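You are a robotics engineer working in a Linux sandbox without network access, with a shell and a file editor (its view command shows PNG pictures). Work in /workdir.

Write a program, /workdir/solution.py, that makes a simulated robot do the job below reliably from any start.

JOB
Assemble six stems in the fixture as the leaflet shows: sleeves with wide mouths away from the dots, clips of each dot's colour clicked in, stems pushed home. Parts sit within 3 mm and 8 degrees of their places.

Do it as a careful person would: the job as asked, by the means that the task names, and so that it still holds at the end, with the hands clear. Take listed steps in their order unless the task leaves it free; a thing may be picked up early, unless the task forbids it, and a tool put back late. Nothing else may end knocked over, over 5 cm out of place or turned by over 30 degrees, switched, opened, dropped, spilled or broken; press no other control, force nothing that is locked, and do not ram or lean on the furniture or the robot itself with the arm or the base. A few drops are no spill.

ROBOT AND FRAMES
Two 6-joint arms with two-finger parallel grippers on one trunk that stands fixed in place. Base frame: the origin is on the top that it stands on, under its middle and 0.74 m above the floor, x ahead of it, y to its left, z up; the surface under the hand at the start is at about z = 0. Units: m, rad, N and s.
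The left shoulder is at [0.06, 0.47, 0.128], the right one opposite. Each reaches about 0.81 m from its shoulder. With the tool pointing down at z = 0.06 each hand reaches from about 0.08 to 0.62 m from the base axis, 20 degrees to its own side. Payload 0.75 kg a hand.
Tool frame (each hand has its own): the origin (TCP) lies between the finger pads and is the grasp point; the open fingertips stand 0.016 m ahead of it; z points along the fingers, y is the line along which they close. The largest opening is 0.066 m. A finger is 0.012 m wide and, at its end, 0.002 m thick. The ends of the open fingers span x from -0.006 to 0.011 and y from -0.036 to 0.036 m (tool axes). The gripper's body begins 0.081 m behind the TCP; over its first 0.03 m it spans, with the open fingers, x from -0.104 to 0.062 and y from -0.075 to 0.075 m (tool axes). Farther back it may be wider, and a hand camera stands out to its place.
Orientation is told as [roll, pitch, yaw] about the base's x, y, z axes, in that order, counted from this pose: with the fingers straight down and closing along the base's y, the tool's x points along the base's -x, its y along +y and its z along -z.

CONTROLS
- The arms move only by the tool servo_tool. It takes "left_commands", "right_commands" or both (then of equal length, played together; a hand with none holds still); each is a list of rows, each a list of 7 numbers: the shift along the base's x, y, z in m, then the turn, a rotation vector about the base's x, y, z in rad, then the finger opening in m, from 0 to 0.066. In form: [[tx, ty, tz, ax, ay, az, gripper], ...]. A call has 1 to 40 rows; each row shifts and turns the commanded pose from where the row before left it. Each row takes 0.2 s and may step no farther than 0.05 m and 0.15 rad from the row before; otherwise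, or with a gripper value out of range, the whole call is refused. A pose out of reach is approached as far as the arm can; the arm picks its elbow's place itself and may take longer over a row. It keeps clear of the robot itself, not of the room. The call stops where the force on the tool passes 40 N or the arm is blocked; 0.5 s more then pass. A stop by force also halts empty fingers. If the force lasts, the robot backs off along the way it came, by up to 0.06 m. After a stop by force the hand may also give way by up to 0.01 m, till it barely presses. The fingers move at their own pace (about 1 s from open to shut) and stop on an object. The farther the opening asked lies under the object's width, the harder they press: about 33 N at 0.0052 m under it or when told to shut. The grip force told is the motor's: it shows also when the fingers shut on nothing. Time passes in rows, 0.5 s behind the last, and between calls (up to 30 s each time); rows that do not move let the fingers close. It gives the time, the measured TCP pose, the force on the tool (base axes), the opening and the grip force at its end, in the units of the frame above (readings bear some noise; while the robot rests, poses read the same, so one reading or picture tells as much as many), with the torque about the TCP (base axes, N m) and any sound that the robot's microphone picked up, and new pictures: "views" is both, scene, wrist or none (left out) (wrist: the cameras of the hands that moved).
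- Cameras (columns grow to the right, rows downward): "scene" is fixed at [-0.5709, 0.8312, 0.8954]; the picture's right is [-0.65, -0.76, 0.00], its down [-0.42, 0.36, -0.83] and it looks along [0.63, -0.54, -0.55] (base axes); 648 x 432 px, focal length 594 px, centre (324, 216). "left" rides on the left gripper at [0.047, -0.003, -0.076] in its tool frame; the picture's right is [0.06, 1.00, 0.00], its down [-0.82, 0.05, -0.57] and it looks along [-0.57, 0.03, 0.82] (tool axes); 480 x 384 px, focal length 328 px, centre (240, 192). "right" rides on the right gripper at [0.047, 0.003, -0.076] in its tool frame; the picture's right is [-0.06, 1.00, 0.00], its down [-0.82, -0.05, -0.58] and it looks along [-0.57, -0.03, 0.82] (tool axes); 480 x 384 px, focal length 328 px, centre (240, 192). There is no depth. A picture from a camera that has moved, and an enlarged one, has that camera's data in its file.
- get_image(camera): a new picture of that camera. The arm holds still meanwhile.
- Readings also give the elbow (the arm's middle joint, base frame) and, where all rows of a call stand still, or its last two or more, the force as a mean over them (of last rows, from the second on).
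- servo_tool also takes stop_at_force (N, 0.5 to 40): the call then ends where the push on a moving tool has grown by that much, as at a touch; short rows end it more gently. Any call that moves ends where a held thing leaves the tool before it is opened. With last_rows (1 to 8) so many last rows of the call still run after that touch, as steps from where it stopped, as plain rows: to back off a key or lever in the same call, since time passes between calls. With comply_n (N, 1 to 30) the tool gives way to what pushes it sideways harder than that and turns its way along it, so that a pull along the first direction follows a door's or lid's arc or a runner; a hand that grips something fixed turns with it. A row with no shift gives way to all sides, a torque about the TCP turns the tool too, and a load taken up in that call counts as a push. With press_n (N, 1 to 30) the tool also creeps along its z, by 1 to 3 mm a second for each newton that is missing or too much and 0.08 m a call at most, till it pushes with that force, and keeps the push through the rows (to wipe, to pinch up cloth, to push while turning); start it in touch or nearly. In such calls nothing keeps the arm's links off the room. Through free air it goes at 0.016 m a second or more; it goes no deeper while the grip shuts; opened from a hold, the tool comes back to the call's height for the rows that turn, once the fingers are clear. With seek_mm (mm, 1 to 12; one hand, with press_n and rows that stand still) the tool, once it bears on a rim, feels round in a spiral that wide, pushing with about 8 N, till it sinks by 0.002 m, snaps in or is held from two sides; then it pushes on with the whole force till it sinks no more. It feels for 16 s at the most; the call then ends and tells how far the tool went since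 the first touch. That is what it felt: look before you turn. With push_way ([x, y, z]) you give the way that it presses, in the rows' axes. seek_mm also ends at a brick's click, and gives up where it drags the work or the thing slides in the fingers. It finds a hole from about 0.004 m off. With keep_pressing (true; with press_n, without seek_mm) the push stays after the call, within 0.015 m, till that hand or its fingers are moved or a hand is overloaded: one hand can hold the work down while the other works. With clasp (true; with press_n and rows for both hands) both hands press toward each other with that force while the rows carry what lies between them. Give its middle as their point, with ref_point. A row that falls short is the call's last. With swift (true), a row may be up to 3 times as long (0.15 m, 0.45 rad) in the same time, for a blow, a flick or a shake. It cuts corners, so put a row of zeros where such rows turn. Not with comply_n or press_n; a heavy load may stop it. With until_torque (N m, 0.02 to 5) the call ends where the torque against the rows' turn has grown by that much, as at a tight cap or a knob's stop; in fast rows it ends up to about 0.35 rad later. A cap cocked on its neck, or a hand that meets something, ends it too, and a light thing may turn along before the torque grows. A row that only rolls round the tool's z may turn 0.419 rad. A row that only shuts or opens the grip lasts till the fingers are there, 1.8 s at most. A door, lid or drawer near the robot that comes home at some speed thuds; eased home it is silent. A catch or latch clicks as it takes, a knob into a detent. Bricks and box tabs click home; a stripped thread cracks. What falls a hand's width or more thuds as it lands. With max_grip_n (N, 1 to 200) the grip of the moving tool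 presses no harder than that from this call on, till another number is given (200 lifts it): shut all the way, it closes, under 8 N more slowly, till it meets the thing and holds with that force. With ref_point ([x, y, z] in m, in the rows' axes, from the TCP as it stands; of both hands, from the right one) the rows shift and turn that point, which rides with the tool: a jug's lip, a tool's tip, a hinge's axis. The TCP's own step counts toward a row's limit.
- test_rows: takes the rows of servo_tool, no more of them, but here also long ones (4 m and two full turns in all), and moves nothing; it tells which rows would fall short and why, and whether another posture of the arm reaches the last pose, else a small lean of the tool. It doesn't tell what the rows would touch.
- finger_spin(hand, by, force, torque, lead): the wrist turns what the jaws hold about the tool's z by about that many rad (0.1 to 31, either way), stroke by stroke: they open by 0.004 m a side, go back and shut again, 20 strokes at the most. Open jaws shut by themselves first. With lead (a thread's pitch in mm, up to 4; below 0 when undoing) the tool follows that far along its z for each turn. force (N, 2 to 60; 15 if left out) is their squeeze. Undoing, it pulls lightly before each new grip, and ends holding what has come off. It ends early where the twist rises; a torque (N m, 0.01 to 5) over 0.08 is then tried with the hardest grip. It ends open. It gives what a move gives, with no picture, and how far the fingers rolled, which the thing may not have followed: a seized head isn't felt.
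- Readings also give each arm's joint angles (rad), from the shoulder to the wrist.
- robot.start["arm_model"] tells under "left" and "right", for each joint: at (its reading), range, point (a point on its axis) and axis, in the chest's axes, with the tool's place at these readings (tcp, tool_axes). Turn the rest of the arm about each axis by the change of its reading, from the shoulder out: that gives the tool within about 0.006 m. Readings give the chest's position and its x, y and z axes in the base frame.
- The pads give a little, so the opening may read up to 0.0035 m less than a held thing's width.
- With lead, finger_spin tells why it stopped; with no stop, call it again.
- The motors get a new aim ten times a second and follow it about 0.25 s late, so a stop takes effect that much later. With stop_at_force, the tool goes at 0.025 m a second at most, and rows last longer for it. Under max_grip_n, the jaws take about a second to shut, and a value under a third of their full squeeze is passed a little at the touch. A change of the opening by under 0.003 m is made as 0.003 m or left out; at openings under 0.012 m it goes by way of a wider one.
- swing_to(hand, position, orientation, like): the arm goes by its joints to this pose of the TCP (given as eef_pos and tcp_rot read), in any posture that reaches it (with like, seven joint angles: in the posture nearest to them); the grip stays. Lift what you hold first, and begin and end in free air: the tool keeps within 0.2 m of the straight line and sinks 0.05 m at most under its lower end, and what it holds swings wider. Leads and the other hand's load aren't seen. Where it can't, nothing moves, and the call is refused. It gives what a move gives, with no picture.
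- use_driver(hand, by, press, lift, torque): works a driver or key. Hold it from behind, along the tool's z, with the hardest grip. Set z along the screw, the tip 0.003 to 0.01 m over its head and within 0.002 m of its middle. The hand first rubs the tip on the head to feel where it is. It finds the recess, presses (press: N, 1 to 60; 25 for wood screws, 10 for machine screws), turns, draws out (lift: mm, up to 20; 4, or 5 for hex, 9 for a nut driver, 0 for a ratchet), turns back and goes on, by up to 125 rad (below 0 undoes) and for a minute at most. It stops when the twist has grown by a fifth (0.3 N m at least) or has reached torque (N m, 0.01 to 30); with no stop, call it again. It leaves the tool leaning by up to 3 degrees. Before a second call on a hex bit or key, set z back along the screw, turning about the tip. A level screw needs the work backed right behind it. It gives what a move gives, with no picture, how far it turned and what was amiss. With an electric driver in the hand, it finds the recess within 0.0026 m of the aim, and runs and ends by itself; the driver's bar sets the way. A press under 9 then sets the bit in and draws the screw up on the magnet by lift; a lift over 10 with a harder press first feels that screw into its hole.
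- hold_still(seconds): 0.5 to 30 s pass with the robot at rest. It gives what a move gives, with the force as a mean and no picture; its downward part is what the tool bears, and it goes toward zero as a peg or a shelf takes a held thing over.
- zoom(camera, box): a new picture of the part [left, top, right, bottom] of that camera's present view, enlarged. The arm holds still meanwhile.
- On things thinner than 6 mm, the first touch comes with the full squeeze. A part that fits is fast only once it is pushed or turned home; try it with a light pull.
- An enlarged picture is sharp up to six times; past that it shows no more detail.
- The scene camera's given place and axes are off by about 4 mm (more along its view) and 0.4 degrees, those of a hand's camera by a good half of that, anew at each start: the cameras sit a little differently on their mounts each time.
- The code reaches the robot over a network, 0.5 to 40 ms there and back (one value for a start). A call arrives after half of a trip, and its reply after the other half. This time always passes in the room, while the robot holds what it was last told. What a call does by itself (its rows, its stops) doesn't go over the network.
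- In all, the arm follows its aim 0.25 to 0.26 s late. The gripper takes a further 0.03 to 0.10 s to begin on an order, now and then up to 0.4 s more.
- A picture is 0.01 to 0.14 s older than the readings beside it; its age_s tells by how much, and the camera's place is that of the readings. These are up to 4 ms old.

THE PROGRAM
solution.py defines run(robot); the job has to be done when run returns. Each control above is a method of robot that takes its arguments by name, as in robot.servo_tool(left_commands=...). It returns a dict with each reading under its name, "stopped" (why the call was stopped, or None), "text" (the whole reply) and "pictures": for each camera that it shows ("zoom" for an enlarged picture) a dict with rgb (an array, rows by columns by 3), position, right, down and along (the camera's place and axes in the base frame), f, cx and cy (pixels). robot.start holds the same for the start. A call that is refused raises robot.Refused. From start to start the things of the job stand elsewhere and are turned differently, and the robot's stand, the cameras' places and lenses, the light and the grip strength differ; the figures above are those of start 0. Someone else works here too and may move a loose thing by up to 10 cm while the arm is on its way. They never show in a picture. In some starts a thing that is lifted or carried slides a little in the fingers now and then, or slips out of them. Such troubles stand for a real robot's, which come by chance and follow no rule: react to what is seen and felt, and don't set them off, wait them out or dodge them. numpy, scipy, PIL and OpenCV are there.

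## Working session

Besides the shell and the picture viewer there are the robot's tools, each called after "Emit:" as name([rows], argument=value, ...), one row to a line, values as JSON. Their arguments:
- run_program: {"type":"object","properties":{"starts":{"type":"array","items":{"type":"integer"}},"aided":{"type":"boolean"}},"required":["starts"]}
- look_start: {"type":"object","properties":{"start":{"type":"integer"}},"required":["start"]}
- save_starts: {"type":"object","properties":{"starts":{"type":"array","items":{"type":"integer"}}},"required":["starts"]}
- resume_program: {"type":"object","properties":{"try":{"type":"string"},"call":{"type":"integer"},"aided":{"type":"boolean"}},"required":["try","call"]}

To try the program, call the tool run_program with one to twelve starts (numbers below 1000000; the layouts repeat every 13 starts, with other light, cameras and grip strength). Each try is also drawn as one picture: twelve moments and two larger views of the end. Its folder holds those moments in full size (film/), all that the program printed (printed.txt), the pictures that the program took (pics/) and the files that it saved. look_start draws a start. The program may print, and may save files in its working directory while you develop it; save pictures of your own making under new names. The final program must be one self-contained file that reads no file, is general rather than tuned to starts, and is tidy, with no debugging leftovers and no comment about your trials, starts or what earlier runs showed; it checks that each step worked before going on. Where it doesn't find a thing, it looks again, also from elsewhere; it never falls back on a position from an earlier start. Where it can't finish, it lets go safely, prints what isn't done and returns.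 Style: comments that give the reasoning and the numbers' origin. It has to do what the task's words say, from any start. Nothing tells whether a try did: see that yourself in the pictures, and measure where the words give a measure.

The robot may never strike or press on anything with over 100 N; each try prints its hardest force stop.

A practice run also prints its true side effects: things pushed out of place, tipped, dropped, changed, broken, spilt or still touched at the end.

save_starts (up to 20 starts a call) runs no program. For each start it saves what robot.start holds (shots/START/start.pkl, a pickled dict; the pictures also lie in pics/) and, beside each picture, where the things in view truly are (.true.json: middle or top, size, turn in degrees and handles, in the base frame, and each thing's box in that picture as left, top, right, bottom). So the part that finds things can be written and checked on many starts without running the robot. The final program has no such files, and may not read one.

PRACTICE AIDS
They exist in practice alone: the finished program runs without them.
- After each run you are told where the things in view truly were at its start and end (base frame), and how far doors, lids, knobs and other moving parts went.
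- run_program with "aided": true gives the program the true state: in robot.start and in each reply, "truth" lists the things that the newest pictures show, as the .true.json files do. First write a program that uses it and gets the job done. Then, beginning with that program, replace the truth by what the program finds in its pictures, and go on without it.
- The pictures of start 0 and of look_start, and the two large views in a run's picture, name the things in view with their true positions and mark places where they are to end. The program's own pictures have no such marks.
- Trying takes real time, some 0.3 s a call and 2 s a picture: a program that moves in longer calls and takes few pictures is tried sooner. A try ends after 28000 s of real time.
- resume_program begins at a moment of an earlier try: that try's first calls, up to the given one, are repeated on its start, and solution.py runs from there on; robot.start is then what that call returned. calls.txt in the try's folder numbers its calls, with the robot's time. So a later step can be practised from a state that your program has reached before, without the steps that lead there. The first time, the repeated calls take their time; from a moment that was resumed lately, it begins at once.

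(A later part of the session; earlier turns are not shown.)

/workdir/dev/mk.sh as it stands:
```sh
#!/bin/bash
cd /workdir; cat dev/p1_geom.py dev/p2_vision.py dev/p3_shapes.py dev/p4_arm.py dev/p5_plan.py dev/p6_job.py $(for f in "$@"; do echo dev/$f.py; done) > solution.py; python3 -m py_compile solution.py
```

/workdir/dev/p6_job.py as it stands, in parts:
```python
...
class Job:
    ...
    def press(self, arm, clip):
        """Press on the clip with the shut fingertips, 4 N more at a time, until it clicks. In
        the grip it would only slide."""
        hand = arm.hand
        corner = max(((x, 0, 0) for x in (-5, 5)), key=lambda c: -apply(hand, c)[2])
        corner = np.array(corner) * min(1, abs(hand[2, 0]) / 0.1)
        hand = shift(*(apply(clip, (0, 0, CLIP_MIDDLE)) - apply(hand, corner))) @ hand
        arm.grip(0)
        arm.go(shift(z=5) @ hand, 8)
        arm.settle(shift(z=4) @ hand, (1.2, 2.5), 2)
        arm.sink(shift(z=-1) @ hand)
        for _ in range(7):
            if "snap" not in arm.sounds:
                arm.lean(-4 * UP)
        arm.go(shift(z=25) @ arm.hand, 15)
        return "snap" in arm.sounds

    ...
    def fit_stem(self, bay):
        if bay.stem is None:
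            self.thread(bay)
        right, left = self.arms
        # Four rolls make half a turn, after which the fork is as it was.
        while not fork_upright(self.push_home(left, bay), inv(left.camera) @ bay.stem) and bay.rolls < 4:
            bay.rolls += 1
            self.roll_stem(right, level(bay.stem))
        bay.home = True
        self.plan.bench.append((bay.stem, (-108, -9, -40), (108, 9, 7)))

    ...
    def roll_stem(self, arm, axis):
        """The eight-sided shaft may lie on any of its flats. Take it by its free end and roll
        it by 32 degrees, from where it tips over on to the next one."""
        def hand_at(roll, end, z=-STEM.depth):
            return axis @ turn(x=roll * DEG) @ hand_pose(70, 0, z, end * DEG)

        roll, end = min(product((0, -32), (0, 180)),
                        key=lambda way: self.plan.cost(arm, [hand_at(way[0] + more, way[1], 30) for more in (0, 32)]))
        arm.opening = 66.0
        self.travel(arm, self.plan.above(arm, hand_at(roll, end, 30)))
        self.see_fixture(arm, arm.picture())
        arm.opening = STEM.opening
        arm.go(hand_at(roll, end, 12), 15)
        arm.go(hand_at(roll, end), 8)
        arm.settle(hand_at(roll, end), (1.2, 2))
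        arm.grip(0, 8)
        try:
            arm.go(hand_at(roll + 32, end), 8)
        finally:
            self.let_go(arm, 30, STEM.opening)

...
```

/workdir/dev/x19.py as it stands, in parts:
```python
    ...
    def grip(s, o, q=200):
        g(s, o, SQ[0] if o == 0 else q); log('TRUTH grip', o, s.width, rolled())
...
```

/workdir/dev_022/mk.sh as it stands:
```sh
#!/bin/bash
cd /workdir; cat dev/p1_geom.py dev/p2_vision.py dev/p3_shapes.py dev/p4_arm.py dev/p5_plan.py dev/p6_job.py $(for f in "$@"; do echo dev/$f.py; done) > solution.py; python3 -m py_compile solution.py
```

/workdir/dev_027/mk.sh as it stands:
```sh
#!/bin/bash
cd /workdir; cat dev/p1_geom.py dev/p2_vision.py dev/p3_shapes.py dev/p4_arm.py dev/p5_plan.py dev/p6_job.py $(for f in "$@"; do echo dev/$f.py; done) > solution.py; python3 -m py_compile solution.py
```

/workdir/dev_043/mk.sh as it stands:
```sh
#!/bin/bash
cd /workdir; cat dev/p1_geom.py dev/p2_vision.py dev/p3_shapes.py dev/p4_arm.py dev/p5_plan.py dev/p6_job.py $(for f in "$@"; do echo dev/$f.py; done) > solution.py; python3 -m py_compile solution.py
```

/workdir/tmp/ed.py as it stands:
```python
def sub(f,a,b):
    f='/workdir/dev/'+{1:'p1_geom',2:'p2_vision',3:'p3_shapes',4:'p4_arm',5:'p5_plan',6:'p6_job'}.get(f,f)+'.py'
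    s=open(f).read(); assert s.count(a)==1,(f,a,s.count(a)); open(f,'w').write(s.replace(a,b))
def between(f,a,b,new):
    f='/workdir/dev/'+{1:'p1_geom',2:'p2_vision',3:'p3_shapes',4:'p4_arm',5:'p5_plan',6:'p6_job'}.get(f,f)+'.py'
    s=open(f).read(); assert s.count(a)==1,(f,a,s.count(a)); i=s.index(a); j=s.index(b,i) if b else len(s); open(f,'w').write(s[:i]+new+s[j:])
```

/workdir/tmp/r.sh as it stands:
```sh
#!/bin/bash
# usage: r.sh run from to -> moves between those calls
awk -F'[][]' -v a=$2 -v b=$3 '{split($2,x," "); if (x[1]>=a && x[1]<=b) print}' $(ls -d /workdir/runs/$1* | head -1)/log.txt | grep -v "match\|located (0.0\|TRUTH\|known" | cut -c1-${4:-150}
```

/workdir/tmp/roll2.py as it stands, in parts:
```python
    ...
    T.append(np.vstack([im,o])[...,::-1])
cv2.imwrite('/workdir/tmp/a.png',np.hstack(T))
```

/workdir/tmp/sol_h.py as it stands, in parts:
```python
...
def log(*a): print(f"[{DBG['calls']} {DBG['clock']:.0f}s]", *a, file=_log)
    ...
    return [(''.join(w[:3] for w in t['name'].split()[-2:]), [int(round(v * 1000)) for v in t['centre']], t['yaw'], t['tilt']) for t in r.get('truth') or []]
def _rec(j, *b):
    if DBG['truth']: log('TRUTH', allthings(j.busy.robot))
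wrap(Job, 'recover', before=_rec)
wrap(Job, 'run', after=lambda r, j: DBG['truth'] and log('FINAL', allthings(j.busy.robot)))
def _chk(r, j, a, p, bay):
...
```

Emit:
resume_program(try="049_start145", call=751, aided=true)

```text
start 145: the program ran to its end; ended at 1253 s after 89 calls; force stops 0; side effects: none; picture: runs/053_start145/film.png
truly, at the start (base frame, m): large grey sleeve middle [0.073, -0.16, 0.013], turned 55.0 degrees; thick orange stem middle [0.043, 0.183, 0.006], turned -173.0 degrees; large grey sleeve middle [0.438, -0.38, 0.013], turned 99.0 degrees; thick orange stem middle [0.231, 0.299, 0.006], turned -88.0 degrees; large grey sleeve middle [0.361, -0.236, 0.013], turned 166.0 degrees; thick orange stem middle [0.272, 0.311, 0.006], turned -92.0 degrees; large grey sleeve middle [0.269, -0.23, 0.013], turned -86.0 degrees; thick orange stem middle [0.335, 0.272, 0.006], turned -91.0 degrees; large grey sleeve middle [0.3, -0.131, 0.013], turned 11.0 degrees; thick orange stem middle [0.174, 0.379, 0.006], turned -92.0 degrees; large grey sleeve middle [0.307, -0.378, 0.013], turned 96.0 degrees; thick orange stem middle [0.519, 0.357, 0.006], turned 52.0 degrees; red clip middle [0.208, -0.199, 0.02], turned -91.0 degrees; blue clip middle [0.207, -0.275, 0.02], turned -91.0 degrees; green clip middle [0.206, -0.351, 0.02], turned -91.0 degrees; blue clip middle [0.206, -0.313, 0.02], turned -91.0 degrees
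truly, at the end (base frame, m): large grey sleeve middle [0.243, 0.001, 0.043], turned -90.0 degrees; thick orange stem middle [0.194, -0.03, 0.04], turned -90.0 degrees; large grey sleeve middle [0.339, 0.002, 0.043], turned -90.0 degrees; thick orange stem middle [0.231, 0.299, 0.006], turned -88.0 degrees; large grey sleeve middle [0.435, 0.002, 0.043], turned -90.0 degrees; thick orange stem middle [0.243, -0.031, 0.04], turned -90.0 degrees; large grey sleeve middle [0.387, 0.002, 0.043], turned -90.0 degrees; thick orange stem middle [0.335, 0.272, 0.006], turned -91.0 degrees; large grey sleeve middle [0.195, 0.002, 0.043], turned -90.0 degrees; thick orange stem middle [0.174, 0.379, 0.006], turned -92.0 degrees; large grey sleeve middle [0.29, 0.001, 0.043], turned -90.0 degrees; thick orange stem middle [0.519, 0.357, 0.006], turned 52.0 degrees; red clip middle [0.195, -0.001, 0.055], turned -89.0 degrees; blue clip middle [0.243, -0.002, 0.055], turned -89.0 degrees; green clip middle [0.29, -0.002, 0.055], turned -90.0 degrees; blue clip middle [0.339, -0.001, 0.055], turned -90.0 degrees
```

```bash
cd /workdir && grep -E "MISHAP|TRUTH (a|b|g)|heard" runs/053_start145/log.txt | cut -c1-130
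```

```text
[758 1171s] TRUTH grip 0 8.9 [([195, -31, 40], 0), ([243, -31, 40], 45)]
[760 1173s] TRUTH before let go [([195, -30, 45], 36), ([243, -31, 40], 45)]
[763 1174s] TRUTH grip 26 25.7 [([194, -30, 40], 43), ([243, -31, 40], 45)]
[765 1176s] TRUTH after roll [([194, -30, 40], 43), ([243, -31, 40], 45)]
[775 1188s] TRUTH grip 0 8.9 [([196, -30, 41], 47), ([243, -31, 40], 45)]
[777 1190s] TRUTH before let go [([195, -29, 44], 80), ([243, -31, 40], 45)]
[780 1192s] TRUTH grip 26 25.7 [([195, -29, 40], 90), ([243, -31, 40], 45)]
[782 1193s] TRUTH after roll [([195, -29, 40], 90), ([243, -31, 40], 45)]
[791 1204s] TRUTH grip 0 8.1 [([195, -29, 40], 90), ([243, -31, 40], 45)]
[793 1206s] TRUTH before let go [([194, -29, 45], 126), ([243, -31, 40], 45)]
[796 1208s] TRUTH grip 26 25.9 [([194, -30, 40], 135), ([243, -31, 40], 45)]
[798 1209s] TRUTH after roll [([194, -30, 40], 135), ([243, -31, 40], 45)]
[804 1216s] TRUTH grip 0 8.1 [([195, -30, 40], 136), ([243, -31, 40], 45)]
[806 1218s] TRUTH before let go [([195, -29, 42], 171), ([243, -31, 40], 45)]
[809 1220s] TRUTH grip 26 25.9 [([194, -30, 40], 180), ([243, -31, 40], 45)]
[811 1222s] TRUTH after roll [([194, -30, 40], 180), ([243, -31, 40], 45)]
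[819 1231s] TRUTH grip 0 8.1 [([194, -30, 40], 180), ([243, -31, 40], 45)]
[821 1233s] TRUTH before let go [([196, -31, 43], 140), ([243, -31, 40], 45)]
[824 1235s] TRUTH grip 26 25.9 [([196, -31, 40], 143), ([243, -31, 40], 45)]
[826 1236s] TRUTH after roll [([196, -31, 40], 143), ([243, -31, 40], 45)]
[832 1243s] TRUTH grip 0 8.1 [([195, -31, 40], 143), ([243, -31, 40], 45)]
[834 1245s] TRUTH before let go [([195, -29, 43], 109), ([243, -31, 40], 45)]
[837 1247s] TRUTH grip 26 26.200000000000003 [([194, -30, 40], 90), ([243, -31, 40], 45)]
[839 1249s] TRUTH after roll [([194, -30, 40], 90), ([243, -31, 40], 45)]
```

```bash
cd /workdir && python3 - <<'E'
import sys; sys.path.insert(0,'/workdir/tmp')
from ed import *
sub(6,'''        arm.grip(0, 8)
        try:''','''        arm.grip(0)
        try:''')
sub(6,'''        # Four rolls make half a turn, after which the fork is as it was.
''','''        # Eight rolls make a whole turn; if none of them looks right, the picture is at fault.
''')
sub(6,'bay.rolls < 4','bay.rolls < 8')
E
grep -n "failures" dev/p*.py; tmp/r.sh 049_start138 385 400 250; tmp/r.sh 049_start149 104 140 170
```

```text
dev/p5_plan.py:201:            failures = sum(near(hand, bad, spread(40, 40, 100, 5, 5, 15)) for bad in arm.bad_poses)
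dev/p5_plan.py:202:            worst = max(worst, self.strain(arm, hand, arm.joints_for(hand), working=working) + 3 * failures)
dev/p6_job.py:63:        self.failures = (Mishap, robot.Refused, np.linalg.LinAlgError)
dev/p6_job.py:92:        except self.failures:
dev/p6_job.py:665:            except self.failures as error:
dev/p6_job.py:673:            with suppress(*self.failures):
dev/p6_job.py:688:        except self.failures as error:
[385 644s]   r 4 [  0.3  -1.5 -17.1] g0  -> [243.7   1.2  77.4] F [-1.4, -2.5, 3.7] w0.0 
[385 644s]   go (-72.0,-8.2,59.7|-1.8,13.7,90.0) off [ 0.5 -0.8  1.9]
[386 645s]   r 1 [-0.6 -0.5 -5.7] g0  -> [243.9   1.3  77.2] F [-0.8, -0.1, 8.8] w0.0 
[386 645s]   lean [-0. -0. -4.] (-71.3,-8.9,61.4|-1.8,13.6,89.9)
[387 646s]   r 1 [-0.6 -0.5 -5.7] g0  -> [243.9   1.5  76.9] F [1.3, 7.0, 14.9] w0.0 
[387 646s]   lean [-0. -0. -4.] (-71.3,-8.6,61.1|-1.8,13.5,89.8)
[388 647s]   r 1 [-0.7 -0.5 -5.7] g0  -> [243.6   1.6  76.1] F [-1.6, -1.8, 16.0] w0.0 {'heard': 'snap'}
[388 647s]   lean [-0. -0. -4.] (-71.7,-8.5,60.3|-1.8,13.3,89.8)
[389 648s]   r 5 [ 2.3  5.5 57.7] g0  -> [245.    5.1 103.3] F [1.1, 4.1, -1.9] w0.0 
[389 648s]   go (-71.7,-8.5,85.3|-1.8,13.3,89.8) off [1.6 3.6 2.1]
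[389 648s] CHECKPOINT clip2 389
[389 648s] STEP clip 2 real 968s
[389 648s]  CHOSE ('green clip', '(-102.5,-352.6,20.0|0.0,0.0,-86.8)', 'right', 5.6, '(-2.0,0.0,-0.0|0.0,23.0,0.0)', 'square')
[390 656s]   r 11 [  97.3 -281.9   -1.7] g66  -> [ 342.8 -276.7  114.9] F [5.7, 3.5, 0.2] w66.0 
[390 656s]   go (24.0,-278.2,89.5|-0.0,-0.1,35.0) off [ 0.5 -2.2  8.6]
[391 660s]   r 19 [-131.4 -112.5  -12.3] g66  -> [ 212.6 -388.3  107.6] F [4.6, 0.8, 0.4] w66.0 
[391 660s]   go (-100.9,-380.4,90.0|0.0,23.0,-86.8) off [-0.5  0.7  4.7]
[392 660s]   located (-100.8,-352.6,20.0|0.2,0.0,-88.0) score 0.69 hand (-101.4,-379.7,94.6|-0.9,21.3,-86.7)
[393 662s]   r 5 [  0.3  18.7 -51.1] g66  -> [ 213.1 -371.8   57.5] F [0.8, -2.1, 2.0] w66.0 
[393 662s]   go (-100.5,-362.3,47.6|-0.0,23.0,-88.0) off [ 0.2 -1.1 -2.9]
[394 662s]   located (-100.5,-352.5,20.0|0.2,0.0,-88.4) score 0.72 hand (-100.4,-363.4,44.6|-0.9,22.9,-88.3)
[395 664s]   r 4 [-0.3  6.8 -9.9] g24  -> [ 213.4 -370.    55.4] F [1.1, -1.0, 2.3] w24.0 {'right hand out of reach, approached as far as the arm can': "row 2 (row 2: the arm would meet the robot's body; short by 0.004 m and 0.0 rad)"}
[395 664s] MISHAP the right arm did not get there
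[397 665s]   r 5 [  8.1 -20.9  55.1] g24  -> [ 217.3 -388.3  105.6] F [0.7, 0.6, -4.8] w24.0 
[397 665s]   go (-98.9,-381.7,90.0|-0.7,22.8,-88.8) off [3.  2.3 3.1]
[398 672s]   r 27 [-12.  -88.6  84.6] g66  -> [ 207.1 -478.6  189.4] F [-0.4, 0.0, -3.3] w65.4 
[398 672s]   go (-108.9,-480.0,173.3|0.0,0.0,90.0) off [ 1.2 -1.7 -0.7]
[104 224s]   l 4 [ 0.2 -5.9 28.2] g0  -> [103.2  87.   47.6] F [1.3, 1.1, -4.8] w28.1 
[104 224s]   go (-211.9,90.0,24.1|0.2,-16.1,-151.6) off [ 0.8  0.5 -0.5]
[105 226s]   l 6 [21.8 12.5 67.2] g0  -> [122.5  95.8 114.6] F [-1.1, 0.7, -4.9] w28.1 
[105 226s]   go (-189.5,102.3,90.0|0.0,-16.0,-151.6) off [ 0.1 -3.3 -0.4]
[106 228s]   l 11 [  75.5 -125.5  -11.1] g0  -> [200.7 -26.4 107.6] F [-2.0, 8.3, -0.3] w28.1 
[106 228s]   go (-116.0,-32.9,88.8|0.0,-22.1,-90.0) off [ 0.9  2.3 -4.3]
[107 228s]   held (-5.2,0.0,6.1|-0.0,16.1,-0.0) -> (-4.9,-0.1,6.7|-0.1,16.3,0.1)
[108 230s]   l 4 [ -1.3  18.9 -12.1] g0  -> [195.6 -12.4  89.3] F [1.3, -8.5, -0.1] w28.1 
[108 230s]   go (-119.4,-17.1,65.2|0.2,-22.3,-90.2) off [-1.5 -0.2  0.7]
[109 232s]   l 4 [  1.8   4.6 -21.7] g0  -> [198.1  -8.9  79.7] F [0.0, -2.0, 3.0] w28.1 
[109 232s]   go (-119.4,-13.6,56.2|0.2,-22.3,-90.2) off [ 0.2 -0.2  0. ]
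[110 233s]   l 4 [-0.   3.7 -7.2] g0  -> [197.5  -5.6  71.8] F [-0.1, -3.3, 2.7] w28.1 
[110 233s]   go (-119.4,-10.1,49.2|0.2,-22.3,-90.2) off [-0.7 -0.3 -0.8]
[111 235s]   l 5 [1.1 4.6 5. ] g0  -> [197.3  -1.2  68.9] F [3.0, -11.2, -2.4] w28.1 
[111 235s]   go (-119.4,-4.6,43.2|0.2,-22.3,-90.2) off [-1.1 -1.5  2.5]
[112 236s]   l 2 [-0.5  5.3 -8.1] g0  -> [197.1  -1.   69.3] F [1.7, -12.7, -1.0] w28.1 
[112 236s]   lean [-0.  2. -4.] (-120.9,-6.1,46.0|0.4,-23.0,-90.4)
[113 237s]   l 2 [-0.6  5.3 -8.1] g0  -> [197.2  -1.   69.2] F [2.3, -16.0, 2.7] w28.1 
[113 237s]   lean [-0.  2. -4.] (-120.8,-6.1,45.9|0.3,-23.0,-90.4)
[114 238s]   l 2 [-0.6  5.3 -8.1] g0  -> [197.1  -0.9  69.1] F [2.0, -18.4, 5.2] w28.1 
[114 238s]   lean [-0.  2. -4.] (-120.9,-6.0,45.8|0.4,-23.0,-90.7)
[115 238s]   l 2 [-0.6  5.3 -8.1] g0  -> [196.8   1.2  63.1] F [2.8, -20.5, 2.4] w28.2 
[115 238s]   lean [-0.  2. -4.] (-121.0,-3.5,39.9|0.4,-22.0,-90.7)
[115 238s] MISHAP the sleeve is caught on the posts
[117 240s]   l 6 [-1.9  0.7 78.7] g0  -> [194.7  20.5 112.6] F [1.8, -6.7, -1.9] w28.1 
[117 240s]   go (-121.1,16.7,90.0|0.4,-22.0,-90.7) off [ 0.5 -0.5 -0.9]
[118 242s]   l 5 [  3.  -54.   -6.2] g0  -> [200.9 -27.6 111.1] F [-2.8, 7.8, -1.5] w28.1 
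[118 242s]   go (-116.1,-33.3,88.2|0.2,-22.3,-90.2) off [ 1.2  0.9 -0.9]
[119 242s]   held (-4.9,-0.0,6.7|-0.0,16.3,0.0) -> (-1.8,-0.0,5.5|-0.7,11.7,0.6)
[120 244s]   l 4 [ -7.4  21.8 -28.9] g0  -> [195.   -9.4  87.4] F [1.6, -0.7, 1.6] w28.1 
[120 244s]   go (-119.4,-13.4,64.8|0.9,-17.7,-90.8) off [-0.   0.6 -0.5]
[121 246s]   l 4 [ 4.4  2.8 -8.5] g0  -> [194.6  -8.7  80.3] F [0.2, -1.1, 3.0] w28.1 
[121 246s]   go (-119.4,-9.9,55.8|0.9,-17.7,-90.8) off [-1.  -2.3  1.4]
[122 247s]   l 5 [ 1.3  5.7 -8.5] g0  -> [195.8  -3.2  70.2] F [0.1, -2.3, 2.4] w28.1 
[122 247s]   go (-119.4,-6.4,48.8|0.9,-17.7,-90.8) off [-0.1 -0.1 -1.6]
[123 249s]   l 5 [0.3 4.3 6.3] g0  -> [196.3   0.9  69.3] F [3.6, -10.5, -2.1] w28.1 
[123 249s]   go (-119.4,-0.9,42.8|0.9,-17.7,-90.8) off [ 0.2 -1.6  3.5]
[124 250s]   l 2 [-0.3  5.2 -7.7] g0  -> [196.1   1.2  69.5] F [1.4, -11.3, -1.2] w28.1 
[124 250s]   lean [-0.  2. -4.] (-119.5,-2.4,46.6|0.9,-18.4,-90.8)
[125 250s]   l 2 [-0.3  5.2 -7.8] g0  -> [196.1   1.2  69.4] F [2.2, -15.1, 2.3] w28.1 
[125 250s]   lean [-0.  2. -4.] (-119.5,-2.3,46.5|1.0,-18.3,-90.8)
[126 251s]   l 2 [-0.3  5.2 -7.7] g0  -> [195.7   1.3  69.2] F [3.6, -20.4, 3.6] w28.1 
[126 251s]   lean [-0.  2. -4.] (-119.9,-2.3,46.3|1.1,-18.3,-91.0)
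[127 252s]   l 2 [-0.3  5.2 -7.8] g0  -> [195.5   3.4  62.5] F [3.4, -21.2, 3.9] w28.2 
[127 252s]   lean [-0.  2. -4.] (-120.1,0.1,39.7|0.9,-17.5,-91.2)
[127 252s] MISHAP the sleeve is caught on the posts
[129 254s]   l 7 [-0.1 -7.8 82.7] g0  -> [194.3  19.5 113.4] F [-0.4, -0.5, -3.7] w28.1 
[129 254s]   go (-120.6,16.0,90.0|0.9,-17.5,-91.2) off [1.6 0.6 0.3]
[130 259s]   l 15 [  8.5 106.7  -5.6] g0  -> [206.  119.3 118.7] F [3.6, -7.3, -1.2] w28.1 
[130 259s]   go (-104.9,124.7,90.0|0.8,-11.7,179.1) off [ 0.2 -2.2  5.1]
[131 260s]   l 6 [-14.1   0.2 -78.4] g0  -> [194.9 122.3  48.9] F [1.6, -0.6, 2.1] w28.1 
[131 260s]   go (-117.9,124.0,27.1|0.8,-11.7,179.1) off [ 1.2  1.2 -0.7]
[132 262s]   l 4 [ -5.3  -1.8 -10.4] g0  -> [188.7 119.8  37.2] F [1.4, -1.0, 2.7] w28.1 
[132 262s]   go (-122.0,123.8,16.0|0.8,-11.7,179.1) off [-1.2 -1.1 -1.2]
[133 263s]   l 4 [ 4.2  2.1 -3.9] g0  -> [189.5 120.   34.5] F [-0.1, -1.3, 4.5] w28.1 
[133 263s]   go (-122.0,123.8,11.0|0.8,-11.7,179.1) off [-0.8 -0.9  1. ]
[134 264s]   l 3 [ 1.1  1.2 -4.3] g0  -> [191.  120.   31.3] F [0.5, -1.6, 4.5] w28.1 
[134 264s]   go (-122.0,123.8,8.0|0.7,-11.7,179.1) off [ 0.8 -1.   1. ]
[135 265s]   l 1 [ 0.  -3.8  6.4] g0  -> [191.  120.4  31.3] F [0.0, -2.1, -0.6] w28.1 
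[136 266s]   l 1 [0. 0. 0.] g42 {'max_grip_n': 200} -> [190.7 120.9  31.4] F [-0.7, 0.8, -0.4] w42.2 
[137 267s]   l 5 [ 7.7 -1.4 36.1] g42  -> [196.  122.1  58.9] F [-0.8, 0.6, -3.9] w42.2 
[137 267s]   go (-115.4,124.2,38.5|0.8,-11.7,179.1) off [ 0.2  0.9 -2.2]
[137 267s]  CHOSE ('sleeve', '(-119.1,123.9,12.5|0.0,0.0,179.8)', 'left', 0.0, '(1.6,0.0,-6.0|0.0,0.0,0.0)', 'square')
[138 269s]   l 4 [ 9.6  0.7 54.1] g66  -> [207.5 120.6 113. ] F [-1.8, -0.3, -5.3] w66.0 
[138 269s]   go (-104.1,125.5,90.0|0.5,-11.7,179.5) off [ 1.9 -2.1 -0. ]
[139 270s]   l 5 [-28.6   5.2  -7.8] g66  -> [183.5 122.7 111.6] F [3.7, -6.8, -0.4] w66.0 
[139 270s]   go (-120.7,123.9,90.0|0.0,0.0,179.8) off [-0.  -1.2  2. ]
[140 270s]   located (-122.2,123.4,12.5|0.2,0.0,179.5) score 0.69 hand (-120.6,122.6,92.2|0.2,-0.1,179.5)
```

```bash
cd /workdir && python3 - <<'E'
import sys; sys.path.insert(0,'/workdir/tmp')
from ed import *
sub(6,'''        self.failures = (Mishap, robot.Refused, np.linalg.LinAlgError)
''','')
sub(6,'''        except self.failures:
            return None''','''        except (Mishap, arm.robot.Refused):
            return None''')
sub(6,'''            except self.failures as error:
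                mishap = error''','''            except Exception as error:      # a refused call or a singular fit is a mishap like any other
                mishap = error''')
sub(6,'with suppress(*self.failures):','with suppress(Exception):')
sub(6,'''        except self.failures as error:
            print(f"Giving up''','''        except Exception as error:
            print(f"Giving up''')
sub('hooks','''def _rec(j, *b):
''','''def _rec(j, *b):
    import traceback; e = sys._getframe(2).f_locals.get('mishap')
    if e is not None and not isinstance(e, Mishap): log('MISHAP ERROR', ''.join(traceback.format_exception(e))[-900:])
''')
E
dev/mk.sh hooks
```

```text
(no output)
```

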